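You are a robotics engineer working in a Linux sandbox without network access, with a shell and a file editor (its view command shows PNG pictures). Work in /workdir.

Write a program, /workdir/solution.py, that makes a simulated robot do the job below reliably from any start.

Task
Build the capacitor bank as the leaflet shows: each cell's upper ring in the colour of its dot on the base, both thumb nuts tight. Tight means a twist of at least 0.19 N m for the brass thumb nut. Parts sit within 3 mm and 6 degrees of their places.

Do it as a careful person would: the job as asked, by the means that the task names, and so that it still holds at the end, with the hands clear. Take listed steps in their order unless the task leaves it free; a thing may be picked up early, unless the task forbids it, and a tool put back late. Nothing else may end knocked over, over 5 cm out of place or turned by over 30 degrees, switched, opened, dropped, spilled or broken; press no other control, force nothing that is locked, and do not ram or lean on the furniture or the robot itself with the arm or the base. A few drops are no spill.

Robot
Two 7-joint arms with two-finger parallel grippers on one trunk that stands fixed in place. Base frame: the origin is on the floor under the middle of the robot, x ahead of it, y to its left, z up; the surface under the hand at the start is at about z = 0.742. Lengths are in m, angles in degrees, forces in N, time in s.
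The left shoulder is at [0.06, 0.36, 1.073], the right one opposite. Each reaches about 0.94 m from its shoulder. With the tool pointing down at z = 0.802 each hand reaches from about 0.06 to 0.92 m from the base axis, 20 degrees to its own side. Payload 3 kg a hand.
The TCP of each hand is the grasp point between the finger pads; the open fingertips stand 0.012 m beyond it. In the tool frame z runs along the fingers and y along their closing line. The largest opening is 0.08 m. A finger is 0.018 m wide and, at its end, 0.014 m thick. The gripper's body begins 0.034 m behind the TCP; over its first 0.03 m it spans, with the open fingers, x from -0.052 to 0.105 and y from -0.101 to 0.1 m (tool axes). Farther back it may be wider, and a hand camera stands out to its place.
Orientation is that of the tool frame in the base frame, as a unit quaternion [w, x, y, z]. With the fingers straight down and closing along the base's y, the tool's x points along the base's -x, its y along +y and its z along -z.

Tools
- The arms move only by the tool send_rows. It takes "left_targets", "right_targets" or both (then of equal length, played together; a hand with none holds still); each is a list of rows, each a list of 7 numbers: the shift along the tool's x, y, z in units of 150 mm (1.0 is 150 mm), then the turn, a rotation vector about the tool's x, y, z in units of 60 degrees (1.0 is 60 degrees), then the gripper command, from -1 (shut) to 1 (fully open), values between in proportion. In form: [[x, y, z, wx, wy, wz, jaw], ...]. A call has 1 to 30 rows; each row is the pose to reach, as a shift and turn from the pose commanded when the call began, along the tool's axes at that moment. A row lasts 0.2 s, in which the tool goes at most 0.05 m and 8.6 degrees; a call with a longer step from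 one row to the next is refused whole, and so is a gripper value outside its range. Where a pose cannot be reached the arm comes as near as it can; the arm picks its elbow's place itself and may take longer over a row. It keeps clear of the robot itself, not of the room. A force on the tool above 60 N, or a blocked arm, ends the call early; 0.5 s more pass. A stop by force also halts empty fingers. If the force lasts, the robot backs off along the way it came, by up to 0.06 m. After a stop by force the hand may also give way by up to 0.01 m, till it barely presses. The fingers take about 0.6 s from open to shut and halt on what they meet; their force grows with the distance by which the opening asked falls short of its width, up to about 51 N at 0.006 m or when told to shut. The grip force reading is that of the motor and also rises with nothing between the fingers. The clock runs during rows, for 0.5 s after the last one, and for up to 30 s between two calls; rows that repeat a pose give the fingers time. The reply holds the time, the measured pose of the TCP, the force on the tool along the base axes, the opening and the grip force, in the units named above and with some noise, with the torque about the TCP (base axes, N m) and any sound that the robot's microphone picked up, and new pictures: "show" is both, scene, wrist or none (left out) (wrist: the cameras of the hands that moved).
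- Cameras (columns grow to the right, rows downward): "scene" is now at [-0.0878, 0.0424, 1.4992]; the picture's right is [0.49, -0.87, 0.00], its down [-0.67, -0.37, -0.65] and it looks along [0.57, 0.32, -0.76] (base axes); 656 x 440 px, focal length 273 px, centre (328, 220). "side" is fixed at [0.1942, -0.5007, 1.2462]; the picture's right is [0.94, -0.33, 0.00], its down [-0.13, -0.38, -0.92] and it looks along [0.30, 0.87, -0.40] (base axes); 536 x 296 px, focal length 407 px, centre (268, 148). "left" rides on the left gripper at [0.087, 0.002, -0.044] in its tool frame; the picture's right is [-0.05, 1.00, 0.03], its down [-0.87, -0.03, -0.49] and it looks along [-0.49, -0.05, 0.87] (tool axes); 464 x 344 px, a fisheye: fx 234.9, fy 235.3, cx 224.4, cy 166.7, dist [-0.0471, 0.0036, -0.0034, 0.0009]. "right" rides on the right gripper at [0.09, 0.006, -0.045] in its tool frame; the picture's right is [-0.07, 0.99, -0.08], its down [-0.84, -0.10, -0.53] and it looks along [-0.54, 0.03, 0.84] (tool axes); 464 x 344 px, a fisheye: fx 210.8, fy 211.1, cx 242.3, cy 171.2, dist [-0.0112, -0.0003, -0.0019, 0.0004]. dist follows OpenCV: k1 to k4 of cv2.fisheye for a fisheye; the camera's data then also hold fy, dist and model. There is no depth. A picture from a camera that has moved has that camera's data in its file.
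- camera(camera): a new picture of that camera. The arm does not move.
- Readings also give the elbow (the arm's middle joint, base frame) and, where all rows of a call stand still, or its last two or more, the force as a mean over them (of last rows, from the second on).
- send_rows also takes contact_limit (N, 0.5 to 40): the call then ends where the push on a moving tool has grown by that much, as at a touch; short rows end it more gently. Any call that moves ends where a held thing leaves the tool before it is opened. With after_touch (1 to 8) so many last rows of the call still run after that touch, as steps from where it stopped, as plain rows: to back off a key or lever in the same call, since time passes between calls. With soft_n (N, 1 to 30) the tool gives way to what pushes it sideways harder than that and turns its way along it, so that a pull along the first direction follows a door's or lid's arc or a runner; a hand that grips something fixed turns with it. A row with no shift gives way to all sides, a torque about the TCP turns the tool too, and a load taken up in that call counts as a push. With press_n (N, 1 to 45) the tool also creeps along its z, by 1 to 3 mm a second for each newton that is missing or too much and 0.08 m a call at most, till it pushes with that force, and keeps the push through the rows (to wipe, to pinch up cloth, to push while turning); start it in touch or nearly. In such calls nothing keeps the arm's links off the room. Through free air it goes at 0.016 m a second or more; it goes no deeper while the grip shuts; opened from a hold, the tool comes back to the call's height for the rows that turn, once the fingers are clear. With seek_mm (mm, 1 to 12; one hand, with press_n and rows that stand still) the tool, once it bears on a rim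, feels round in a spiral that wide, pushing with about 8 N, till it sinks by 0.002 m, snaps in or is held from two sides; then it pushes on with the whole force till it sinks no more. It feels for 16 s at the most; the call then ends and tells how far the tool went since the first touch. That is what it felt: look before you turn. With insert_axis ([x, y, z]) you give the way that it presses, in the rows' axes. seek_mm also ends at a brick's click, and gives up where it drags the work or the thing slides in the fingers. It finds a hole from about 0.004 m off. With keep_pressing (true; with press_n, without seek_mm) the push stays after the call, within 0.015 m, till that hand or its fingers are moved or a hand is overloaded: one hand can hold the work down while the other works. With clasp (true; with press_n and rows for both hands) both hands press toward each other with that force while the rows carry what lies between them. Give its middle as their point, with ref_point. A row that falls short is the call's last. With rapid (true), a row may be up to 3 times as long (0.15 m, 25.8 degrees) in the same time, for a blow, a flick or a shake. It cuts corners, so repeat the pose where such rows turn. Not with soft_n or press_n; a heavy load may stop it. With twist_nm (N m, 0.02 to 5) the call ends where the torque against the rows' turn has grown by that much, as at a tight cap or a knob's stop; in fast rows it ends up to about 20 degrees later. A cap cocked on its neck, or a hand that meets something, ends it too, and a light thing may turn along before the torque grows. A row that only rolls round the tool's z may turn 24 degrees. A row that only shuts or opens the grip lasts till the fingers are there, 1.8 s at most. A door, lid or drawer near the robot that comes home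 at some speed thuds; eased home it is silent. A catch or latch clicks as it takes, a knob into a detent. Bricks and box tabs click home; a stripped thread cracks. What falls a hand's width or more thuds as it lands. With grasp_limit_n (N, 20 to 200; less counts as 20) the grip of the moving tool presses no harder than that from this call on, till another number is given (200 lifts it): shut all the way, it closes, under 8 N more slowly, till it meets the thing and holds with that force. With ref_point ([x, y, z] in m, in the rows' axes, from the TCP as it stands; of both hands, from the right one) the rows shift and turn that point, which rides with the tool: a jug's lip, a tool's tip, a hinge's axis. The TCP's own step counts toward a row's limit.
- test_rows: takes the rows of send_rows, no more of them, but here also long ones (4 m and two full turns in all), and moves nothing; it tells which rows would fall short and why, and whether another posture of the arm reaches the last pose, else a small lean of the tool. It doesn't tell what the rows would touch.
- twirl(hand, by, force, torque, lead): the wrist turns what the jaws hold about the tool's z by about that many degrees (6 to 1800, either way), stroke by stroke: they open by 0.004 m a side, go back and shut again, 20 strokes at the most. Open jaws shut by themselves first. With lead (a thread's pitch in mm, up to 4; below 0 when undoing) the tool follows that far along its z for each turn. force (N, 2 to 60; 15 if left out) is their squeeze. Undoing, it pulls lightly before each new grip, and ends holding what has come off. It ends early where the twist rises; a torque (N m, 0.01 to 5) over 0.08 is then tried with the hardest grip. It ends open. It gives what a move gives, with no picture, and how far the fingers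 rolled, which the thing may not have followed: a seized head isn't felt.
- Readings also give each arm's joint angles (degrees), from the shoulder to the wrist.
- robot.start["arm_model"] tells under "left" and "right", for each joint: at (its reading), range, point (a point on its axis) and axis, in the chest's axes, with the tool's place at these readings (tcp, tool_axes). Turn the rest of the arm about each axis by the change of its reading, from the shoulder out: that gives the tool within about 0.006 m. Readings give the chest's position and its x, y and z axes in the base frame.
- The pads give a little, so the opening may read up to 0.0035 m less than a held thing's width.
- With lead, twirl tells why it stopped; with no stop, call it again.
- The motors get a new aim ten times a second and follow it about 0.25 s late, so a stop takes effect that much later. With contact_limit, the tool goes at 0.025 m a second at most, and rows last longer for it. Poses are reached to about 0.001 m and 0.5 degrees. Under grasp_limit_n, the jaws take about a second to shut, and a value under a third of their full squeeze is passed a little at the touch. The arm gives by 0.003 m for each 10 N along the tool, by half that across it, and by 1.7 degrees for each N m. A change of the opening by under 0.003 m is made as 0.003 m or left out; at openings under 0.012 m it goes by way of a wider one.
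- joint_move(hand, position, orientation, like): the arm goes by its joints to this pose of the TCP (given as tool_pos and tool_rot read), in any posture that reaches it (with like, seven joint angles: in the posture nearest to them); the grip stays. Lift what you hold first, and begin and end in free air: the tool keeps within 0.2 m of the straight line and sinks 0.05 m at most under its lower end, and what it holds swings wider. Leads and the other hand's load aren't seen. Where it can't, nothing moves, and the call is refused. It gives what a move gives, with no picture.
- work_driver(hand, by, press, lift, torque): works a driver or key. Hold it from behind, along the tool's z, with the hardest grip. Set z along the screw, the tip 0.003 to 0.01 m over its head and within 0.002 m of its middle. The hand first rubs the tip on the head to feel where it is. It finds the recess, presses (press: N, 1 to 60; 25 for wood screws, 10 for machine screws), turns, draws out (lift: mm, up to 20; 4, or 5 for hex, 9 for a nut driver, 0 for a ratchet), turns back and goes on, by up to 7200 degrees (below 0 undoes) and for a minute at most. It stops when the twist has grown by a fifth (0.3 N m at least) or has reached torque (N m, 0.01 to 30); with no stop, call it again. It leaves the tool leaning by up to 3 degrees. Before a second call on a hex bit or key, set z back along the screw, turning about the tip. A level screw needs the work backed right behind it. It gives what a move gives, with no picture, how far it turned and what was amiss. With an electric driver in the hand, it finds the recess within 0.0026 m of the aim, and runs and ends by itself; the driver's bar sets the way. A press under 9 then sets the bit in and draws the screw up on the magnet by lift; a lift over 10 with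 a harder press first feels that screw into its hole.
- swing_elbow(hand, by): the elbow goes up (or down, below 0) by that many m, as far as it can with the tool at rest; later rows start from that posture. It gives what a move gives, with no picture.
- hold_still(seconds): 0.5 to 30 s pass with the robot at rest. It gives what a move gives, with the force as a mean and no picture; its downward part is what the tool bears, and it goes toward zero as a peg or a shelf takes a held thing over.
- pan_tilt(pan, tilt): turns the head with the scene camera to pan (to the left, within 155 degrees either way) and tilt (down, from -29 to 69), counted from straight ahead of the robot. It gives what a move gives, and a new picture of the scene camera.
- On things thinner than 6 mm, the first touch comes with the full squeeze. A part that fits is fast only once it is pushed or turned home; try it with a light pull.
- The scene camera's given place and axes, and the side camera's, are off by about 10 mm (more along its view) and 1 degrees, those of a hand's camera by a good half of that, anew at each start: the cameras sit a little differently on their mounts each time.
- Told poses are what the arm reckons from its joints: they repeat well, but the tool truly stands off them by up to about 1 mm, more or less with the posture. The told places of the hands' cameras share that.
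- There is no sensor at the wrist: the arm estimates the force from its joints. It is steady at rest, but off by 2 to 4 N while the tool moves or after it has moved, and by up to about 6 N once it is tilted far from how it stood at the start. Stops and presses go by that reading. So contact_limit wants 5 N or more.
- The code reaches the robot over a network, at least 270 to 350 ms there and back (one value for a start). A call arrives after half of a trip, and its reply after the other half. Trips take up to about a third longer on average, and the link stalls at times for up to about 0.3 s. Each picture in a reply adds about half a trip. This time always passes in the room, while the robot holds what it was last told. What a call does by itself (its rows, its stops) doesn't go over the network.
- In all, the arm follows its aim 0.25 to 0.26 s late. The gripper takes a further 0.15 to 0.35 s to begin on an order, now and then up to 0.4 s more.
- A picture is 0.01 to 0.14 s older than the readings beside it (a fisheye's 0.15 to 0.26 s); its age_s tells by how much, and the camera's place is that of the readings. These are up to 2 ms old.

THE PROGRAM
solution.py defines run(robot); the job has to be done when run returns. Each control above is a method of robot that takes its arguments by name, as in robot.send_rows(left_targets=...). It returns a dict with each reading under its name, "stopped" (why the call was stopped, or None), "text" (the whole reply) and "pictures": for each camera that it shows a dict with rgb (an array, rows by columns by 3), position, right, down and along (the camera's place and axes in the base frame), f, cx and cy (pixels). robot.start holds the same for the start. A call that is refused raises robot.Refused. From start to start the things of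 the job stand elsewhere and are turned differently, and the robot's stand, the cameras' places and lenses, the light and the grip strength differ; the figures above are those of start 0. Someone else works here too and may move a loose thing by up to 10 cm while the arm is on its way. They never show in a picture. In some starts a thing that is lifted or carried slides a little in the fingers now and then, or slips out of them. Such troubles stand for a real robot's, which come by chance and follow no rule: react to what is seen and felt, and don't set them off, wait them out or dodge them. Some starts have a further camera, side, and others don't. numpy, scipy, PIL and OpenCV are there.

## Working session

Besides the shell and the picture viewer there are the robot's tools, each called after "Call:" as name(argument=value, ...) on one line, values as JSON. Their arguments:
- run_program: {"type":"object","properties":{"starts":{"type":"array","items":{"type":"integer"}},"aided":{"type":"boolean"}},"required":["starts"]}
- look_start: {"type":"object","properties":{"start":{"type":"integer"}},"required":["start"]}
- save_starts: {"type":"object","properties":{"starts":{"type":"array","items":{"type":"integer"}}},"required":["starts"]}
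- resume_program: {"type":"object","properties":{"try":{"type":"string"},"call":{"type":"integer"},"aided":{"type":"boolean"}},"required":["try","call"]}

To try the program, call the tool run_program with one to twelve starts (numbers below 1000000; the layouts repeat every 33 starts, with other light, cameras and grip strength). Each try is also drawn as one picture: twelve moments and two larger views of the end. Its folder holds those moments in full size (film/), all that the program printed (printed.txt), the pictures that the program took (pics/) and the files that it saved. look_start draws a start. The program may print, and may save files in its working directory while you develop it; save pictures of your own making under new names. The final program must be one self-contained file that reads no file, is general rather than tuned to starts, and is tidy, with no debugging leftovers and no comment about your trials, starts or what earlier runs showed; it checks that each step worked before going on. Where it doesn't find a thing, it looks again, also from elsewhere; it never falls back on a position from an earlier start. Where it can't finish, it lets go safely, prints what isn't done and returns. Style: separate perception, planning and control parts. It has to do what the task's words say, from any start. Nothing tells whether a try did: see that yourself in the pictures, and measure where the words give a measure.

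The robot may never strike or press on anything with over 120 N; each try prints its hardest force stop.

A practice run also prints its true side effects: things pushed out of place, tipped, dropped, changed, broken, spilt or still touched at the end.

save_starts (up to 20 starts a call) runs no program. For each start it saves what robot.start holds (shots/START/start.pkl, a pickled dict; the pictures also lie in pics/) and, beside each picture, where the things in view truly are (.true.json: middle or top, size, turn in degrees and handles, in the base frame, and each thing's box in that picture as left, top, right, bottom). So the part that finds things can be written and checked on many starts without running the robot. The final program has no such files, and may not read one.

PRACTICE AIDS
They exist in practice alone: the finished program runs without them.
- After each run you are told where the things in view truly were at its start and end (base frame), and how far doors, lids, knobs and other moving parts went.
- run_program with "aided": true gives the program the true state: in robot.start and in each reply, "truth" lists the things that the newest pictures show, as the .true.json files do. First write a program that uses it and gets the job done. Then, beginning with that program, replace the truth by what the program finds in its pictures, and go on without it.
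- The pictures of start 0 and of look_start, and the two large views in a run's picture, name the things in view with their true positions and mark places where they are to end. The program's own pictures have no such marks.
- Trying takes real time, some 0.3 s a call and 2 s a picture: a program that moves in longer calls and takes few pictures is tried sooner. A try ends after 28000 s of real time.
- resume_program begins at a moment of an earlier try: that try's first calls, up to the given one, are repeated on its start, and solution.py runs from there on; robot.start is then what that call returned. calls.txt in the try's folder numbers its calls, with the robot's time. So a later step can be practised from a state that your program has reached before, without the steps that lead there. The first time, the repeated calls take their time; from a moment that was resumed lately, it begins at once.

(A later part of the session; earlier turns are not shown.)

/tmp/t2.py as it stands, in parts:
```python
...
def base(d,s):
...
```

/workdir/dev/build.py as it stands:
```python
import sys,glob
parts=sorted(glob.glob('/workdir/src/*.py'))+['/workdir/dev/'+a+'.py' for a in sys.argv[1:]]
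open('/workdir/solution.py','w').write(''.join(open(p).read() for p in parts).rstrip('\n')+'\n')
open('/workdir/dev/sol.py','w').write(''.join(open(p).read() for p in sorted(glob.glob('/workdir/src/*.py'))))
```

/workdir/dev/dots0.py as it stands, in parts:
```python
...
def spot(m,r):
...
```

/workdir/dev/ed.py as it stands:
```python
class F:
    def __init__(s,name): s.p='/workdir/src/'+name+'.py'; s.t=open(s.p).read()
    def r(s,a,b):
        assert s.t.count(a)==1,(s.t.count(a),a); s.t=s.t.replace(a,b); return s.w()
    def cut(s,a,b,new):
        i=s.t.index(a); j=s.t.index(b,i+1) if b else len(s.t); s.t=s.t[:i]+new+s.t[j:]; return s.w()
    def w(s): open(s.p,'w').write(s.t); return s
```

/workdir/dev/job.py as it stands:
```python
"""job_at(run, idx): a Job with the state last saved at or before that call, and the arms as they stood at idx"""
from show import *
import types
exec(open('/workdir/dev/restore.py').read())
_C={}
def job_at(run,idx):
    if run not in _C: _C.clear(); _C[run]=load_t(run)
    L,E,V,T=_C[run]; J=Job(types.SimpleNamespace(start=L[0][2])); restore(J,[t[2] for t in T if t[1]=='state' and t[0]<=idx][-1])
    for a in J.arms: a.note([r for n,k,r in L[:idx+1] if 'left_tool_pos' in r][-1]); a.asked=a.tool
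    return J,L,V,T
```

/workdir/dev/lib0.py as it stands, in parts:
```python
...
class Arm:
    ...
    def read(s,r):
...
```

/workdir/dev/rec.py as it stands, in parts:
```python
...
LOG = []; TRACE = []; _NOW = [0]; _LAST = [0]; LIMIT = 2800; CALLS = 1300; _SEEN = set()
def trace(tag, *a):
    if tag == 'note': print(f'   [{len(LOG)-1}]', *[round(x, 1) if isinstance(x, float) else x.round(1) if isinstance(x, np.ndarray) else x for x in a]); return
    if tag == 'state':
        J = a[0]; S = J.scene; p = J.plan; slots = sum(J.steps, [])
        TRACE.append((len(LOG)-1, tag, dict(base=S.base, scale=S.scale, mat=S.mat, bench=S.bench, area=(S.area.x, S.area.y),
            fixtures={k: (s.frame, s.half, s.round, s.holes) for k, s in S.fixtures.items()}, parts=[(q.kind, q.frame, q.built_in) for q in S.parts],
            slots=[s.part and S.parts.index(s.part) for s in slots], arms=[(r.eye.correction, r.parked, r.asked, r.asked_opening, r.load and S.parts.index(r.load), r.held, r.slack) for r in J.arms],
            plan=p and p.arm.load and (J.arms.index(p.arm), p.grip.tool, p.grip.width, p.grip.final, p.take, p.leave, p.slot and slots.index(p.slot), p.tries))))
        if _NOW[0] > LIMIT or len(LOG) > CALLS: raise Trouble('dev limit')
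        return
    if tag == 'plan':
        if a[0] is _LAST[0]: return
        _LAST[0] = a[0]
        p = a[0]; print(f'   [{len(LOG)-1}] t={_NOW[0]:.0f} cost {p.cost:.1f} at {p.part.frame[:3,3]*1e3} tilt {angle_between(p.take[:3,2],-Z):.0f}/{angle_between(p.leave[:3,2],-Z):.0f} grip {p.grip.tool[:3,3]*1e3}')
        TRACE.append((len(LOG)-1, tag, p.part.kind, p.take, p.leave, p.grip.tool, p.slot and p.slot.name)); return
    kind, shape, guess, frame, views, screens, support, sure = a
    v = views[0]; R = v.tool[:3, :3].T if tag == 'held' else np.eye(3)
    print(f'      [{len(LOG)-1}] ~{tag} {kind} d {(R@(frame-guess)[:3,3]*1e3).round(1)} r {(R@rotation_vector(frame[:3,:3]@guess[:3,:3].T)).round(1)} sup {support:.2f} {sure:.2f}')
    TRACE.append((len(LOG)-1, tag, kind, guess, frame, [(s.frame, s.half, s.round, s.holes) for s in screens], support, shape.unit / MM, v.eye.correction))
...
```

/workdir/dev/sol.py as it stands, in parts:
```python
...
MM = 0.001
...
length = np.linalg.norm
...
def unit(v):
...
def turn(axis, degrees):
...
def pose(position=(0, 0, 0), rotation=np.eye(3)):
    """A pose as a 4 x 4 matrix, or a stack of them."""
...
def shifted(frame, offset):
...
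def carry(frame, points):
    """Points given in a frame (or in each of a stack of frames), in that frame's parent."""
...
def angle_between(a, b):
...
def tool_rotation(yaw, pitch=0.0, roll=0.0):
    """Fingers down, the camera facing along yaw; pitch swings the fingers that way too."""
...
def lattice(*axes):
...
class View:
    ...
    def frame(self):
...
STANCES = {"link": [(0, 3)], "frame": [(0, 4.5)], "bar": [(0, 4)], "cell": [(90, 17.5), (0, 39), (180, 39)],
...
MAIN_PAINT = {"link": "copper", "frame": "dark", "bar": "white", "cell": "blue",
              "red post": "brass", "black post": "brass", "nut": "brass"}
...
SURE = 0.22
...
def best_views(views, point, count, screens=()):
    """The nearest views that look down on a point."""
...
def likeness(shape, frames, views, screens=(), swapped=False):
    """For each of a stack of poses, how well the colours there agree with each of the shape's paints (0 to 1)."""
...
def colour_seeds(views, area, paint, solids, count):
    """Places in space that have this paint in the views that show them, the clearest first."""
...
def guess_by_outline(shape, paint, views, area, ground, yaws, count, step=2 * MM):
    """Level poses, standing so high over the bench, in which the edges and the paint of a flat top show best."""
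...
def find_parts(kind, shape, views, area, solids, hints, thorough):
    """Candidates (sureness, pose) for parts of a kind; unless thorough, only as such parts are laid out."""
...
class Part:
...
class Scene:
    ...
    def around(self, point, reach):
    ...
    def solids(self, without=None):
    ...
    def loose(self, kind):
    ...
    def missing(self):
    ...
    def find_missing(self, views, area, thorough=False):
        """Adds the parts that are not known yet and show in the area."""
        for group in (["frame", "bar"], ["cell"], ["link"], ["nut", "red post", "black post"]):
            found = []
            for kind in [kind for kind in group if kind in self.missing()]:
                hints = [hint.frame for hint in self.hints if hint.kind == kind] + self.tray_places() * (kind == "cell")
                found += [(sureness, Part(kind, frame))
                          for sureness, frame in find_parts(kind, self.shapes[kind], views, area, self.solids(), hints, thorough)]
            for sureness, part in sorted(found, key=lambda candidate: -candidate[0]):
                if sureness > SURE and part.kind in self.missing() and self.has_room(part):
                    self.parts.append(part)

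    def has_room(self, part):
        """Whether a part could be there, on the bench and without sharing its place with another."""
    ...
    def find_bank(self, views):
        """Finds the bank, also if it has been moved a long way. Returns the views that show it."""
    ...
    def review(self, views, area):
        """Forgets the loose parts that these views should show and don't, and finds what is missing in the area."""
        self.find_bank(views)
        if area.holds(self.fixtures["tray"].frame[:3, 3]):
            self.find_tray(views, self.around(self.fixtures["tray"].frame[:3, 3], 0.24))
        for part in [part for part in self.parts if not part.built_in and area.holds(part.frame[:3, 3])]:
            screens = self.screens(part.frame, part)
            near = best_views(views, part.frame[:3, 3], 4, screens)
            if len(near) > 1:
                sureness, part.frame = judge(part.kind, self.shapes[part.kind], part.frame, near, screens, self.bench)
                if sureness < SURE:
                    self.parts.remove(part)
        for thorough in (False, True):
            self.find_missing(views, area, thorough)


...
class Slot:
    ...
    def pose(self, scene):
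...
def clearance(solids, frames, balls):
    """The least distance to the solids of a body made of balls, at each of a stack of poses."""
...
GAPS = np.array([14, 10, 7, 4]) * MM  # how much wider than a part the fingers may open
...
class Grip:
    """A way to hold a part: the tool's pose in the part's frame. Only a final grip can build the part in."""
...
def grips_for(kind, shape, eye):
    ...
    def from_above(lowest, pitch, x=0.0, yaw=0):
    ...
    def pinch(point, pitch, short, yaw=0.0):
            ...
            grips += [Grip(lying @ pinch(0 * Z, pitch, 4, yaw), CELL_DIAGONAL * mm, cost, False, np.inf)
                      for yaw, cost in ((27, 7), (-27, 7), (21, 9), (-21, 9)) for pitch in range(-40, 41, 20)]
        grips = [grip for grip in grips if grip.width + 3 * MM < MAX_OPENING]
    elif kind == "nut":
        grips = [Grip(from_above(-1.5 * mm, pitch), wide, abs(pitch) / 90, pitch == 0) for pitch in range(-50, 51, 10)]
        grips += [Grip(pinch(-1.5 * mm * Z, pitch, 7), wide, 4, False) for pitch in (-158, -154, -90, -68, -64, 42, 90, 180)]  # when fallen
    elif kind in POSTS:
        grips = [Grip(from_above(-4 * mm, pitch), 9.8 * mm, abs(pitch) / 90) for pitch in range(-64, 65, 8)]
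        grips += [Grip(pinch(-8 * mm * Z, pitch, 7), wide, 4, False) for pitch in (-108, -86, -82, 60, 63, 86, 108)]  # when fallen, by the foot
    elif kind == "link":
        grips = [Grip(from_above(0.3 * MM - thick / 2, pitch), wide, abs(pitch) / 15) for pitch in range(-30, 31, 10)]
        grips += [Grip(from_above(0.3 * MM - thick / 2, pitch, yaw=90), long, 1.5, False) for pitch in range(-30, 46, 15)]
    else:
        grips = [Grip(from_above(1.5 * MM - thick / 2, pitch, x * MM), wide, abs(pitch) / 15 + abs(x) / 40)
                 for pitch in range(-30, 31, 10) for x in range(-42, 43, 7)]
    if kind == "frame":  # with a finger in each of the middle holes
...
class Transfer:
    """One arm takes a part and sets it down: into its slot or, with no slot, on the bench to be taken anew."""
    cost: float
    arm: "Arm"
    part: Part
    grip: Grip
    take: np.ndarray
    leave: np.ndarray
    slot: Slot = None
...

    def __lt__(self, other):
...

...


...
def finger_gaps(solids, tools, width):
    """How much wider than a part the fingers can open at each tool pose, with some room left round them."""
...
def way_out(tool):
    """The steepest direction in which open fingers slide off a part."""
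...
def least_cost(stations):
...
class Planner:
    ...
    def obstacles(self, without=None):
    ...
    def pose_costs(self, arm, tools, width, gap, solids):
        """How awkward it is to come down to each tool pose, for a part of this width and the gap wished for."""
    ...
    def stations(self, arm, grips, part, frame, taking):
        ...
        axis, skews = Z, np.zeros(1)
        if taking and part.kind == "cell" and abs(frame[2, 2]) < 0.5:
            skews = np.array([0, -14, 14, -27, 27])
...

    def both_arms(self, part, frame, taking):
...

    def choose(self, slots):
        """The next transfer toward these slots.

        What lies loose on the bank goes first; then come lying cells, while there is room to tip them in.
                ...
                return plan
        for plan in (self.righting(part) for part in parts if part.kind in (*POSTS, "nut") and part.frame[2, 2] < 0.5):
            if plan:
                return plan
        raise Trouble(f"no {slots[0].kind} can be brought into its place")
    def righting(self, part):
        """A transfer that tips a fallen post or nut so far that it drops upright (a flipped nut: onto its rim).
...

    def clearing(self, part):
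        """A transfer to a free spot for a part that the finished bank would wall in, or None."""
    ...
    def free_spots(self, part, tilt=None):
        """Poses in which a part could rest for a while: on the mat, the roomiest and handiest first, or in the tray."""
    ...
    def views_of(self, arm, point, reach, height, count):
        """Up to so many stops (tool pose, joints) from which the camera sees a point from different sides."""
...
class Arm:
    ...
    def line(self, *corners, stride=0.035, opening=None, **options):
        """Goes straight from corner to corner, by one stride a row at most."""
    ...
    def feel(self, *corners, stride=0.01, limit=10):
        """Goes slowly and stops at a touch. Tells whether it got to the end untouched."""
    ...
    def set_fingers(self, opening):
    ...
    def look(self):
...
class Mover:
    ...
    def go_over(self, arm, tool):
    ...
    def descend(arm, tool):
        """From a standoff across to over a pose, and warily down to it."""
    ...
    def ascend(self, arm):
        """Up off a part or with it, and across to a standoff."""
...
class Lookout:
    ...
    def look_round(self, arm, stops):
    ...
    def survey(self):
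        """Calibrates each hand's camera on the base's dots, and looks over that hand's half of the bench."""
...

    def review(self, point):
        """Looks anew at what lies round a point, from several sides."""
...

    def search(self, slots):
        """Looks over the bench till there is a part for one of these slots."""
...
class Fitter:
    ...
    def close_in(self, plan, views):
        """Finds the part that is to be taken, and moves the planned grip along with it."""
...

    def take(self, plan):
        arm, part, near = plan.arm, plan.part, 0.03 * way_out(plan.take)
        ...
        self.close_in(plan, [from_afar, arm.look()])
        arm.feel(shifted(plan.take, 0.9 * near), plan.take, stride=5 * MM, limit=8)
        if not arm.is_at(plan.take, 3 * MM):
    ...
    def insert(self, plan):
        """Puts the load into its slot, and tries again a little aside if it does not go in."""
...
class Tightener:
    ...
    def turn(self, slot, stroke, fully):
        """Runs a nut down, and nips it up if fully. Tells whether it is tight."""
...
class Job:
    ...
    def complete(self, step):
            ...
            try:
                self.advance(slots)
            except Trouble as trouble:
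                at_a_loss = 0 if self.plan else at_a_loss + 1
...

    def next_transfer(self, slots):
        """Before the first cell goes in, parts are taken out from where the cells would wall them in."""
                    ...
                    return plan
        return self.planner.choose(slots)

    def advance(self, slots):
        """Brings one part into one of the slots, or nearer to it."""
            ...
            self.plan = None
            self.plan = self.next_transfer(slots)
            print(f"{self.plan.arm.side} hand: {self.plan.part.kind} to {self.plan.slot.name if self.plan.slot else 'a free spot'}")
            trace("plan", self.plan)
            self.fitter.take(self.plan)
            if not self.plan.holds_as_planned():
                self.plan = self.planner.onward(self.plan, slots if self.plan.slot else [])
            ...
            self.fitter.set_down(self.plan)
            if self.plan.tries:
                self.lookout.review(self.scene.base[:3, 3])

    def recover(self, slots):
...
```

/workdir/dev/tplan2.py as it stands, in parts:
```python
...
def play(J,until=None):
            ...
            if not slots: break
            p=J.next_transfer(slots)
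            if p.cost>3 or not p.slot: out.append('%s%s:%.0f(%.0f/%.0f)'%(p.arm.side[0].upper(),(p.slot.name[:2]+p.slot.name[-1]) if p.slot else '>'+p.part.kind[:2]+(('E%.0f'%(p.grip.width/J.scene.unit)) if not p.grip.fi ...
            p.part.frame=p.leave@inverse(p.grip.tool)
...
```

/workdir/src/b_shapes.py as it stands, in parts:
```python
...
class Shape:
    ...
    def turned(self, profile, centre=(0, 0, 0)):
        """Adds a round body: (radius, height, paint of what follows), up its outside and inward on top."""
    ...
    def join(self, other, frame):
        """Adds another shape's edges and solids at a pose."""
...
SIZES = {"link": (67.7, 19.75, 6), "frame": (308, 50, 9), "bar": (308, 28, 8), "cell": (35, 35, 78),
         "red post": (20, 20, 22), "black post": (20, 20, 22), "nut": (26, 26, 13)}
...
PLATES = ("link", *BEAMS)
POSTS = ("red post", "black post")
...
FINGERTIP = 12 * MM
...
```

```bash
cd /workdir; export OMP_NUM_THREADS=1 OPENBLAS_NUM_THREADS=1; python3 - <<'E'
import sys; sys.path.insert(0,'dev')
from ed import F
f=F('e_find')
f.r('''           "red post": [(0, 11), (108, 7.7)], "black post": [(0, 11), (108, 7.7)], "nut": [(0, 6.5), (180, 6.5), (90, 13)]}
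''','''           "nut": [(0, 6.5), (180, 6.5), (90, 13)], **dict.fromkeys(POSTS, [(0, 11), (109, 7.7), (180, 11)])}
LEANS = [(12, 80), (100, 168)]  # the tilts of a part that leans on something
''')
f.cut("def search_colours(","def guess_by_outline(",'''def search_colours(shape, seed, tilts, lowest, views):
    """The pose near a seed, in a range of tilts and with its middle not under the lowest, whose colours agree best."""
    rng, reach = np.random.default_rng(1), length(shape.spots[:, 0], axis=1).max()
    spread = np.array([0.25 * reach, 0.25 * reach, 0.2 * reach, 25, 18])
    trials = np.c_[seed + rng.normal(size=(250, 3)) * spread[:3], rng.uniform(0, 360, 250), rng.uniform(*tilts, 250)]
    for _ in range(6):
        trials[:, 2], trials[:, 4] = np.maximum(trials[:, 2], lowest), np.clip(trials[:, 4], *tilts)
        frames = pose(trials[:, :3], turn(Z, trials[:, 3]) @ turn(X, trials[:, 4]))
        scores = likeness(shape, frames, views)
        best, spread = np.argsort(-scores)[:8], spread * 0.65
        trials = np.repeat(trials[best], 8, axis=0) + rng.normal(size=(64, 5)) * spread
    return scores[best[0]], frames[best[0]]


def guess_by_colour(kind, shape, views, area, solids, may_lean):
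    stances = [((tilt, tilt), area.frame[2, 3] + height * shape.unit) for tilt, height in STANCES[kind]]
    stances += [(tilts, min(lowest for _, lowest in stances)) for tilts in LEANS if may_lean]
    guesses = []
    for seed in colour_seeds(views, area, MAIN_PAINT[kind], solids, 14):
        near = best_views(views, seed, 4, solids)
        found = [search_colours(shape, seed, tilts, lowest, near) for tilts, lowest in stances]
        guesses += [guess for score, guess in found if score > max(0.2, 0.6 * max(other for other, _ in found))]
    return guesses


''')
f.r("guess_by_colour(kind, shape, views, area, solids)\n","guess_by_colour(kind, shape, views, area, solids, thorough)\n")
f.r("if 0.4 < support < 0.8:","if 0.3 < support < 0.8:")
f=F('b_shapes')
f.r('''turned([(0, -11, "brass"), (9.8, -11, "brass"), (9.8, -5.3, "brass"), (5, -5.3, paint),
                                         (5, 8.8, paint),''','''turned([(0, -11, ""), (4.6, -11, "brass"), (9.8, -11, "brass"), (9.8, -5.3, "brass"),
                                         (5, -5.3, paint), (5, 8.8, paint),''')
E
python3 dev/build.py rec; cat > dev/refind.py <<'E'
"""refind.py run : for each drop, the candidates of the review that followed"""
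import sys; sys.path.insert(0,'/workdir/dev')
from job import *
import re,time
NAME={'cell':'blue','link':'copper','red post':'red','black post':'black','nut':'nut','bar':'bar','frame':'frame'}
run=sys.argv[1]
for m in re.finditer(r'\[(\d+)\] DROP (.*) at \[(.*)\]',open(f'/workdir/runs/{run}/out.txt').read()):
    i,kind=int(m[1]),m[2]
    if kind.split()[-1] not in sys.argv[2:]: continue
    J,L,V,T=job_at(run,i); S=J.scene; end=min([t[0] for t in T if t[1]=='state' and t[0]>i]+[len(L)]); pl=[t for t in T if t[1]=='plan' and t[0]<i][-1]
    S.parts.remove(min(S.loose(kind),key=lambda p:length((p.frame-pl[3])[:3,3]))); P=np.array(m[3].split(),float)*MM
    if run[-2:]=='79' and 'post' in kind: i,end=529,541
    ks=[k for k in V if i<k<=end and L[k-1][2].get(L[k][1]['camera']+'_grip_width',0)>.07][:4]; views=[V[k] for k in ks]; S.find_bank(views)
    tr=[t for k in ks for t in L[k][2]['truth'] if NAME[kind] in t['name'] and min([length(p.frame[:3,3]-t['centre']) for p in S.parts if p.kind==kind]+[1])>.008]
    c=np.array(tr[-1]['centre']) if tr else P; out=f"{run} {i} {kind} true tilt {tr and tr[-1]['tilt']} z {(c[2]-S.bench)*1e3:.0f}"
    for th in (0,1):
        t=time.time(); F=sorted(find_parts(kind,S.shapes[kind],views,S.around(P,.22),S.solids(),[],th),key=lambda x:-x[0]); F=[(s,f) for s,f in F if S.has_room(Part(kind,f))]
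        out+=' | '+' '.join('%.2f@%.0fmm/%.0f'%(s,length(f[:3,3]-c)*1e3,angle_between(f[:3,2],Z)) for s,f in F[:1+3*th])+' %.0fs'%(time.time()-t)
    print(out,flush=True)
E
tail -14 v/rescene.txt; ls runs | grep 024_ | timeout 550 xargs -P2 -I{} python3 dev/refind.py {} post cell nut
```

```text
19 024_start85 [-157.  197.  299.  111.] [-155.  197.  285.  114.] [] 6s
20 022_start53 [-255.  179.  199.  139.] [-237.  170.  186.  141.] [] 6s
21 022_start54 [-183.  160.  266.  214.] [-181.  161.  264.  213.] [] 6s
22 023_start55 [-186.  234.  241.  165.] [-184.  232.  239.  164.] [] 7s
23 020_start56 [-220.  148.  220.  148.] [-218.  148.  226.  148.] [] 6s
24 023_start57 [-168.  165.  296.  191.] [-162.  161.  293.  193.] [] 6s
25 023_start58 [-255.  238.  173.  157.] [-242.  236.  171.  157.] [] 6s
26 023_start59 [-200.  139.  256.  151.] [-198.  139.  254.  151.] [] 6s
27 024_start93 [-279.  147.  148.  173.] [-273.  144.  150.  175.] [] 6s
28 023_start94 [-180.  153.  268.  172.] [-178.  150.  266.  175.] [] 6s
29 023_start62 [-196.  198.  204.  198.] [-186.  194.  206.  199.] [] 6s
30 023_start129 [-263.  207.  151.  165.] [-245.  207.  149.  167.] [] 6s
31 023_start64 [-204.  158.  244.  145.] [-198.  155.  242.  148.] [] 5s
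32 023_start65 [-148.  152.  284.  140.] [-174.  153.  282.  139.] [] 6s
024_start105 268 cell true tilt 90 z 16 | 0.54@1mm/90 3s | 0.54@1mm/90 0.47@1mm/90 0.47@1mm/90 0.06@218mm/149 5s
024_start105 464 red post true tilt 110 z 7 | 0.00@6mm/0 0s | 0.48@1mm/109 0.34@2mm/80 0.32@1mm/121 0.07@6mm/180 3s
024_start71 267 cell true tilt 89 z 17 | 0.47@1mm/90 5s | 0.47@1mm/90 0.41@1mm/90 0.41@1mm/90 0.08@110mm/90 9s
024_start71 494 black post true tilt 0 z 97 | 0.01@194mm/0 0s | 0.30@178mm/0 0.13@186mm/109 0.12@183mm/49 0.11@174mm/180 2s
024_start73 466 black post true tilt 0 z 10 | 0.66@1mm/0 0s | 0.68@1mm/0 0.67@1mm/0 0.66@1mm/0 0.55@2mm/12 5s
024_start71 663 nut true tilt [] z 157 | 0.71@151mm/0 0s | 0.71@151mm/0 0.71@151mm/0 0.36@146mm/180 0.26@150mm/55 3s
024_start74 610 red post true tilt 110 z 7 | 0.00@6mm/0 0s | 0.23@3mm/109 0.23@3mm/109 0.13@2mm/75 0.05@5mm/0 3s
024_start75 270 cell true tilt 90 z 18 | 0.54@1mm/90 3s | 0.54@1mm/90 0.48@1mm/90 0.47@1mm/90 0.04@115mm/30 5s
024_start74 884 nut true tilt [] z 131 | 0.74@125mm/0 0s | 0.74@125mm/0 0.74@125mm/0 0.64@125mm/0 0.36@121mm/180 2s
024_start75 461 red post true tilt 0 z 11 | 0.63@0mm/0 0s | 0.63@0mm/0 0.63@0mm/0 0.56@0mm/0 0.20@7mm/0 2s
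024_start76 208 cell true tilt 90 z 17 | 0.54@1mm/90 1s | 0.54@1mm/90 0.49@1mm/90 0.49@1mm/90 0.03@130mm/90 2s
024_start79 250 cell true tilt 90 z 17 | 0.67@0mm/90 2s | 0.67@0mm/90 0.59@1mm/90 0.59@1mm/90 0.06@217mm/0 3s
024_start78 259 cell true tilt 90 z 17 | 0.53@2mm/90 6s | 0.53@2mm/90 0.45@2mm/90 0.45@2mm/90 0.07@174mm/116 10s
024_start79 529 black post true tilt [] z 69 | 0.09@61mm/0 0s | 0.22@64mm/180 0.10@58mm/0 0.09@61mm/0 0.08@51mm/0 2s
024_start78 469 red post true tilt 36 z 21 | 0.17@9mm/0 0s | 0.37@1mm/38 0.24@3mm/15 0.23@3mm/15 0.17@9mm/0 4s
024_start80 240 cell true tilt 116 z 26 | 0.14@3mm/90 4s | 0.29@2mm/122 0.14@3mm/90 0.11@3mm/80 0.07@178mm/90 6s
024_start81 288 cell true tilt 90 z 19 | 0.46@1mm/90 2s | 0.46@1mm/90 0.40@1mm/90 0.40@1mm/90 0.06@156mm/80 4s
024_start81 484 red post true tilt 0 z 26 | 0.11@15mm/0 0s | 0.43@2mm/0 0.42@2mm/0 0.39@1mm/0 0.38@1mm/0 4s
024_start85 498 black post true tilt 0 z 11 | 0.47@1mm/0 0s | 0.50@1mm/0 0.47@1mm/0 0.47@1mm/0 0.12@7mm/109 4s
024_start85 625 nut true tilt [] z 140 | 0.67@133mm/0 0s | 0.67@133mm/0 0.67@133mm/0 0.66@133mm/0 0.32@129mm/180 4s
024_start93 274 cell true tilt 90 z 18 | 0.53@2mm/90 4s | 0.53@2mm/90 0.47@2mm/90 0.47@2mm/90 0.07@164mm/90 7s
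```

```bash
cd /workdir; export OMP_NUM_THREADS=1 OPENBLAS_NUM_THREADS=1; python3 - <<'E'
import sys; sys.path.insert(0,'dev')
from ed import F
f=F('e_find')
f.r('''        """Adds the parts that are not known yet and show in the area."""
''','''        """Adds the parts that are not known yet and show in the area. Returns the places of the doubtful candidates."""
        doubts = []
''').r('''                if sureness > SURE and part.kind in self.missing() and self.has_room(part):
                    self.parts.append(part)
''','''                if sureness > SURE / 2 and part.kind in self.missing() and self.has_room(part):
                    if sureness > SURE:
                        self.parts.append(part)
                    if sureness < 2 * SURE:
                        doubts.append(part.frame[:3, 3])
        return doubts
''')
f.r('''and finds what is missing in the area."""''','''and finds what is missing in the area.

        Returns the places that deserve a nearer look.
        """''').r('''        for thorough in (False, True):
            self.find_missing(views, area, thorough)
''','''        return self.find_missing(views, area, thorough=True)
''')
f=F('i_move')
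f.cut("    def review(self, point):","    def search(",'''    def look_into(self, point, reach, height):
        arm = min(self.arms, key=lambda arm: length((point - arm.kinematics.shoulder)[:2]) + 0.15 * arm.parked)
        views = self.look_round(arm, self.planner.views_of(arm, point, reach, height, 4))
        return self.scene.review(views, self.scene.around(point, 1.85 * reach)) if len(views) > 1 else []

    def review(self, point):
        """Looks anew at what lies round a point, from several sides, and then from nearer at what is in doubt."""
        doubts = self.look_into(np.r_[point[:2], self.scene.bench], 0.12, 0.25)
        if doubts:
            self.look_into(doubts[0], 0.04, 0.11)

''')
f=F('g_plan')
f.r('''        grips += [Grip(pinch(-8 * mm * Z, pitch, 7), wide, 4, False) for pitch in (-108, -86, -82, 60, 63, 86, 108)]  # when fallen, by the foot
''','''        # When it has fallen: by the tip, by the foot, or from end to end.
        grips += [Grip(from_above(3 * mm, pitch), 9.8 * mm, 3, False) for pitch in range(-32, 33, 16)]
        grips += [Grip(pinch(-8 * mm * Z, pitch, 7), wide, 4, False) for pitch in (-158, -154, -108, -86, -82, 60, 63, 86, 108, 180)]
        grips += [Grip(pose(rotation=turn(X, -109)) @ from_above(-7 * mm, pitch), thick, 6, False) for pitch in range(-30, 31, 15)]
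''')
f.r('''if taking and part.kind == "cell" and abs(frame[2, 2]) < 0.5:''','''if taking and part.kind not in PLATES and abs(frame[2, 2]) < 0.5:''')
f.r('''    """One arm takes a part and sets it down: into its slot or, with no slot, on the bench to be taken anew."""
''','''    """One arm takes a part and sets it down: into its slot or, with no slot, on the bench to be taken anew.

    With no grip, the shut fingertips bear on the part and slide it along the bench.
    """
''')
f.r('''    def choose(self, slots):
        """The next transfer toward these slots.
''','''    def choose(self, slots, may_slide):
        """The next transfer toward these slots.
''').r('''        for plan in (self.righting(part) for part in parts if part.kind in (*POSTS, "nut") and part.frame[2, 2] < 0.5):
            if plan:
''','''        fallen = [part for part in parts if part.kind in (*POSTS, "nut") and part.frame[2, 2] < 0.5]
        for plan in itertools.chain(map(self.righting, fallen), map(self.sliding, parts if may_slide else [])):
            if plan:
''')
f.r('''    def clearing(self, part):''','''    def slide_ways(self, part, solids):
        """The ways by which a part can slide without meeting anything. A lying cell slides only along its axis."""
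        if part.kind == "cell":
            directions = unit(part.frame[:3, 2] * [[1, 1, 0], [-1, -1, 0]])[:2 * (abs(part.frame[2, 2]) < 0.6)]
        else:
            directions = turn(Z, np.arange(0, 360, 30)) @ self.scene.base[:3, 0]
        for direction in directions:
            spans = np.arange(0, 61, 5)
            room = clearance(solids, shifted(part.frame, (np.outer(spans, direction) + 4 * Z) * MM), self.scene.shapes[part.kind].balls)
            free = spans[np.minimum.accumulate(room) > min(room[0], 2 * MM) - MM]
            yield from (span * MM * direction for span in free[::-4] if span > 10)

    def sliding(self, part):
        """A slide that brings a part to where it can be taken, or nearer to a free spot. None if there is no way."""
        solids, options = self.obstacles(part), []
        goal = next(self.free_spots(part), self.scene.mat)[:3, 3]
        top = np.r_[part.frame[:2, 3], carry(part.frame, self.scene.shapes[part.kind].edges[:, 0])[:, 2].max()]
        yaws, leans = lattice(np.arange(0, 360, 10), np.arange(-48, 49, 8)).reshape(-1, 2).T
        rotations = np.r_[tool_rotation(yaws, leans), tool_rotation(yaws, 0, leans)]
        tips = np.c_[-np.sign(rotations[:, 2, :2].round(6)) * [9 * MM, 14 * MM], np.full(len(rotations), FINGERTIP)]
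        touches = pose(rotation=rotations) @ pose(-tips)  # each with the middle of its lowest edge at the origin
        if part.kind == "cell":  # an edge along the cell would roll it away
            touches = touches[abs(unit(np.cross(Z, rotations[:, :, 2].round(6))) @ part.frame[:3, 2]) < 0.75]
        for way in self.slide_ways(part, solids):
            onward = min(least_cost(self.both_arms(part, shifted(part.frame, way), True)), 20) + 20 * length(top + way - goal)
            lead = np.clip(unit(way) @ part.frame[:3, :3] * SIZES[part.kind] * self.scene.unit / 4, -0.02, 0.02)
            starts = shifted(touches, top + part.frame[:3, :3] @ lead * [1, 1, 0])
            for arm in self.arms:
                costs = sum(self.pose_costs(arm, tools, 0, GAPS[2], solids) for tools in (starts, shifted(starts, way))) / 2
                start = starts[np.argmin(costs)]
                options.append(Transfer(onward + costs.min(), arm, part, None, start, shifted(start, way)))
        return min((option for option in options if np.isfinite(option.cost)), default=None)

    def clearing(self, part):''')
f=F('j_job')
f.cut("    def take(self, plan):","        arm.feel(shifted(plan.take, 0.9 * near)",'''    def approach(self, plan, opening, near):
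        """Brings the fingers to so near their place on the part."""
        self.mover.go_over(plan.arm, shifted(plan.take, near))
        plan.arm.set_fingers(opening)
        from_afar = plan.arm.look()
        self.close_in(plan, [from_afar])
        self.mover.descend(plan.arm, shifted(plan.take, near))
        self.close_in(plan, [from_afar, plan.arm.look()])

    def slide(self, plan):
        arm, way = plan.arm, (plan.leave - plan.take)[:3, 3]
        self.approach(plan, 2 * MM, 0.03 * Z)
        arm.feel(shifted(plan.take, 4 * MM * Z), shifted(plan.take, -2.5 * MM * Z), stride=[5 * MM, MM], limit=12)
        trace("note", "bear", (arm.tool - plan.take)[:3, 3] * 1e3, arm.force, bool(arm.stopped))
        arm.line(shifted(arm.asked, way), stride=2 * MM)
        trace("note", "slid", way * 1e3, arm.force)
        plan.part.frame = shifted(plan.part.frame, way)
        self.mover.ascend(arm)

    def take(self, plan):
        arm, part, near = plan.arm, plan.part, 0.03 * way_out(plan.take)
        gap = finger_gaps(self.scene.solids(part), plan.take[None], plan.grip.width)[0]
        self.approach(plan, plan.grip.width + max(gap, GAPS[-1]), near)
''')
f.r("                self.advance(slots)\n","                self.advance(slots, may_slide=at_a_loss > 0)\n                at_a_loss = 0\n")
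f.r("def next_transfer(self, slots):","def next_transfer(self, slots, may_slide):").r("self.planner.choose(slots)","self.planner.choose(slots, may_slide)")
f.r("def advance(self, slots):","def advance(self, slots, may_slide=False):").r("self.next_transfer(slots)","self.next_transfer(slots, may_slide)")
f.r('''            self.fitter.take(self.plan)
''','''            if not self.plan.grip:
                self.fitter.slide(self.plan)
                self.lookout.review(self.plan.part.frame[:3, 3])
                return
            self.fitter.take(self.plan)
''')
f.r('''            if self.plan.tries:
                self.lookout.review(self.scene.base[:3, 3])
''','''            if self.plan.tries:
                self.lookout.review((self.scene.base + self.plan.leave)[:3, 3] / 2)
''')
E
sed -i 's/grip {p.grip.tool\[:3,3\]\*1e3}/grip {p.grip and p.grip.tool[:3,3]*1e3}/; s/p.take, p.leave, p.grip.tool, p.slot and p.slot.name/p.take, p.leave, p.grip and p.grip.tool, p.slot and p.slot.name/' dev/rec.py
python3 - <<'E'
p='/workdir/dev/tplan2.py'; t=open(p).read()
t=t.replace("p=J.next_transfer(slots)\n","p=J.next_transfer(slots,True)\n            if not p.grip:\n                w=(p.leave-p.take)[:3,3]; out.append('%sSLIDE%s:%.0f(%.0f)[%.0f,%.0f]'%(p.arm.side[0].upper(),p.part.kind[:2],p.cost,angle_between(p.take[:3,2],-Z),*(w@J.scene.base[:3,:2]*1e3))); p.part.frame=shifted(p.part.frame,w); continue\n")
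open(p,'w').write(t)
E
python3 dev/build.py rec; cat > dev/unstuck.py <<'E'
from why import *
for run in sys.argv[1:]:
    J=job_at(run,10**6)[0]; t=time.time(); k=[any(s.part is None for s in st) for st in J.steps].index(True); print(run,play(J,k+1),'%ds'%(time.time()-t),flush=True)
E
echo 024_start93 024_start73 024_start75 024_start76 024_start105 023_start60 | tr ' ' '\n' | timeout 570 xargs -P2 -I{} python3 dev/unstuck.py {}
```

```text
024_start73 LSLIDEba:2(0)[-30,-52] 58s
024_start75 LSLIDEba:1(0)[-0,-60] 30s
024_start76 RSLIDEnu:8(40)[52,-30] R>nuE26:3(20/20) 14s
024_start93 LSLIDEce:10(24)[21,-40] L>ce:12(11/5) Rce1:6(46/45) 125s
024_start105 L>reE22:18(2/2) L>reE20:19(23/53) 63s
023_start60 LSLIDEce:10(24)[37,-47] L>ceE65:12(30/0) Rce1:7(45/45) 137s
```

```bash
cd /workdir; export OMP_NUM_THREADS=1 OPENBLAS_NUM_THREADS=1; cat > dev/xslide.py <<'E'


def _truth(part):
    name = {'cell': 'blue', 'red post': 'red', 'black post': 'black'}.get(part.kind, part.kind)
    ts = [t for _, _, r in LOG[-14:][::-1] for t in r.get('truth') or [] if name in t['name']]
    t = min(ts, key=lambda t: round(length(part.frame[:3, 3] - t['centre']) / .1), default=None)
    return t and (t['centre'], t['yaw'], t['tilt'])
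def _do(self):
    self.lookout.survey(); S, P = self.scene, self.planner; pc = P.pose_costs
    cells = sorted([p for p in S.loose('cell') if abs(p.frame[2, 2]) < .5], key=lambda p: -p.frame[0, 3])
    for part, tilt in ((cells[0], None), (S.loose('bar')[0], 0), (S.loose('nut')[0], 40), (S.loose('nut')[1], 0), (cells[-1], 0), (S.loose('frame')[0], 24)):
        P.pose_costs = lambda arm, t, w, g, s: pc(arm, t, w, g, s) + (0 if w or tilt is None else abs(angle_between(t[:, :3, 2], -Z) - tilt))
        try:
            self.plan = plan = P.sliding(part)
            if not plan: print('no slide', part.kind); continue
            a = part.frame; trace('plan', plan); self.fitter.slide(plan); t = _truth(part); want = part.frame; self.lookout.review(part.frame[:3, 3])
            b = min(S.loose(part.kind), key=lambda p: length((p.frame - want)[:3, 3]))
            print('SLID', part.kind, 'from', a[:3, 3] * 1e3, 'by', (b.frame - a)[:3, 3] * 1e3, t, _truth(b))
        except Trouble as e: print('trouble', e); self.mover.ascend(plan.arm)
Job.do = _do
E
python3 dev/build.py rec xslide
```

```text
(no output)
```

Call:
run_program(starts=[93,76,73], aided=true)

```text
start 93: the program ran to its end; ended at 571 s after 210 calls; force stops 0; side effects: none; picture: runs/025_start93/film.png
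truly, at the start (base frame, m): blue cell middle [0.884, 0.351, 0.766], turned -73.0 degrees; blue cell middle [0.62, 0.276, 0.792], turned 18.0 degrees; blue cell middle [0.685, 0.358, 0.792], turned -18.0 degrees; blue cell middle [0.517, 0.322, 0.766], turned 70.0 degrees; blue cell middle [0.666, 0.451, 0.766], turned -79.0 degrees; blue cell middle [0.769, 0.295, 0.792], turned 49.0 degrees; copper link middle [0.51, -0.225, 0.765], turned -111.0 degrees; copper link middle [0.571, -0.209, 0.765], turned 90.0 degrees; copper link middle [0.618, -0.197, 0.765], turned -68.0 degrees; copper link middle [0.674, -0.187, 0.765], turned -65.0 degrees; copper link middle [0.728, -0.174, 0.765], turned 84.0 degrees; cell frame middle [0.55, 0.055, 0.752], turned -97.0 degrees; clamp bar middle [0.486, 0.07, 0.752], turned -96.0 degrees; red terminal post middle [0.828, -0.24, 0.759], turned 20.0 degrees; black terminal post middle [0.72, -0.08, 0.759], turned -143.0 degrees; brass thumb nut middle [0.506, -0.304, 0.754], turned 3.0 degrees
truly, at the end (base frame, m): blue cell middle [0.861, 0.343, 0.766], turned -73.0 degrees; blue cell middle [0.62, 0.276, 0.792], turned 18.0 degrees; blue cell middle [0.685, 0.358, 0.792], turned -18.0 degrees; blue cell middle [0.54, 0.313, 0.766], turned 70.0 degrees; blue cell middle [0.666, 0.451, 0.766], turned -79.0 degrees; blue cell middle [0.769, 0.295, 0.792], turned 49.0 degrees; copper link middle [0.51, -0.225, 0.765], turned -111.0 degrees; copper link middle [0.571, -0.209, 0.765], turned 90.0 degrees; copper link middle [0.618, -0.197, 0.765], turned -68.0 degrees; copper link middle [0.674, -0.187, 0.765], turned -65.0 degrees; copper link middle [0.728, -0.174, 0.765], turned 84.0 degrees; cell frame middle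 [0.549, 0.048, 0.752], turned -97.0 degrees; clamp bar middle [0.468, 0.063, 0.752], turned -96.0 degrees; red terminal post middle [0.828, -0.24, 0.759], turned 20.0 degrees; black terminal post middle [0.72, -0.08, 0.759], turned -143.0 degrees; brass thumb nut middle [0.46, -0.265, 0.754], turned 4.0 degrees
r link 2, lower link 3, cell frame, cell 1, cell 2, cell 3, cell 4, cell 5, cell 6, upper link 1, upper link 2, red post, black post, clamp bar, left thumb nut, right thumb nut, tightening the left thumb nut, tightening the right thumb nut
cpu 438.7

start 76: the program ran to its end; ended at 579 s after 211 calls; force stops 0; side effects: none; picture: runs/025_start76/film.png
truly, at the start (base frame, m): blue cell middle [0.781, 0.321, 0.755], turned -150.0 degrees; blue cell middle [0.624, 0.442, 0.781], turned 2.0 degrees; blue cell middle [0.707, 0.5, 0.781], turned 136.0 degrees; blue cell middle [0.508, 0.416, 0.755], turned 160.0 degrees; blue cell middle [0.506, 0.54, 0.755], turned 100.0 degrees; blue cell middle [0.767, 0.418, 0.781], turned 139.0 degrees; copper link middle [0.569, -0.039, 0.754], turned -94.0 degrees; copper link middle [0.623, -0.036, 0.754], turned -104.0 degrees; copper link middle [0.671, -0.034, 0.754], turned -102.0 degrees; copper link middle [0.728, -0.033, 0.754], turned -105.0 degrees; copper link middle [0.771, -0.026, 0.754], turned -111.0 degrees; cell frame middle [0.611, 0.188, 0.742], turned -81.0 degrees; clamp bar middle [0.532, 0.202, 0.742], turned -76.0 degrees; red terminal post middle [0.772, 0.192, 0.749], turned 64.0 degrees; black terminal post middle [0.767, -0.142, 0.749], turned 177.0 degrees; brass thumb nut middle [0.638, -0.12, 0.744], turned 135.0 degrees
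truly, at the end (base frame, m): blue cell middle [0.812, 0.269, 0.755], turned -150.0 degrees; blue cell middle [0.624, 0.442, 0.781], turned 2.0 degrees; blue cell middle [0.707, 0.5, 0.781], turned 136.0 degrees; blue cell middle [0.508, 0.416, 0.755], turned 160.0 degrees; blue cell middle [0.526, 0.543, 0.755], turned 100.0 degrees; blue cell middle [0.767, 0.418, 0.781], turned 139.0 degrees; copper link middle [0.569, -0.039, 0.754], turned -94.0 degrees; copper link middle [0.623, -0.036, 0.754], turned -104.0 degrees; copper link middle [0.671, -0.034, 0.754], turned -102.0 degrees; copper link middle [0.728, -0.033, 0.754], turned -105.0 degrees; copper link middle [0.771, -0.026, 0.754], turned -111.0 degrees; cell frame middle [0.61, 0.201, 0.742], turned -81.0 degrees; clamp bar middle [0.515, 0.166, 0.742], turned -76.0 degrees; red terminal post middle [0.772, 0.192, 0.749], turned 64.0 degrees; black terminal post middle [0.767, -0.142, 0.749], turned 177.0 degrees; brass thumb nut middle [0.579, -0.124, 0.744], turned 135.0 degrees
r link 2, lower link 3, cell frame, cell 1, cell 2, cell 3, cell 4, cell 5, cell 6, upper link 1, upper link 2, red post, black post, clamp bar, left thumb nut, right thumb nut, tightening the left thumb nut, tightening the right thumb nut
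cpu 325.3

start 73: the program ran to its end; ended at 441 s after 177 calls; force stops 0; side effects: none; picture: runs/025_start73/film.png
truly, at the start (base frame, m): blue cell middle [0.861, 0.201, 0.763], turned 125.0 degrees; blue cell middle [0.719, 0.089, 0.787], turned -90.0 degrees; blue cell middle [0.812, 0.102, 0.787], turned 21.0 degrees; blue cell middle [0.781, -0.166, 0.763], turned 34.0 degrees; blue cell middle [0.925, 0.156, 0.763], turned 157.0 degrees; blue cell middle [0.828, 0.01, 0.787], turned 67.0 degrees; copper link middle [0.441, -0.262, 0.764], turned -103.0 degrees; copper link middle [0.481, -0.286, 0.764], turned 60.0 degrees; copper link middle [0.531, -0.308, 0.764], turned -108.0 degrees; copper link middle [0.586, -0.323, 0.764], turned 59.0 degrees; copper link middle [0.632, -0.344, 0.764], turned 80.0 degrees; cell frame middle [0.605, -0.071, 0.751], turned -120.0 degrees; clamp bar middle [0.557, -0.002, 0.751], turned -114.0 degrees; red terminal post middle [0.584, -0.513, 0.757], turned -58.0 degrees; black terminal post middle [0.627, -0.48, 0.757], turned 109.0 degrees; brass thumb nut middle [0.441, -0.118, 0.753], turned -29.0 degrees
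truly, at the end (base frame, m): blue cell middle [0.861, 0.201, 0.763], turned 125.0 degrees; blue cell middle [0.719, 0.089, 0.787], turned -90.0 degrees; blue cell middle [0.812, 0.102, 0.787], turned 21.0 degrees; blue cell middle [0.768, -0.145, 0.763], turned 34.0 degrees; blue cell middle [0.925, 0.156, 0.763], turned 157.0 degrees; blue cell middle [0.828, 0.01, 0.787], turned 67.0 degrees; copper link middle [0.441, -0.262, 0.764], turned -103.0 degrees; copper link middle [0.481, -0.286, 0.764], turned 60.0 degrees; copper link middle [0.531, -0.308, 0.764], turned -108.0 degrees; copper link middle [0.586, -0.323, 0.764], turned 59.0 degrees; copper link middle [0.632, -0.344, 0.764], turned 80.0 degrees; cell frame middle [0.591, -0.079, 0.751], turned -120.0 degrees; clamp bar middle [0.557, 0.038, 0.751], turned -114.0 degrees; red terminal post middle [0.584, -0.513, 0.757], turned -58.0 degrees; black terminal post middle [0.627, -0.48, 0.757], turned 109.0 degrees; brass thumb nut middle [0.474, -0.138, 0.753], turned -29.0 degrees
r link 2, lower link 3, cell frame, cell 1, cell 2, cell 3, cell 4, cell 5, cell 6, upper link 1, upper link 2, red post, black post, clamp bar, left thumb nut, right thumb nut, tightening the left thumb nut, tightening the right thumb nut
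cpu 389.1
```

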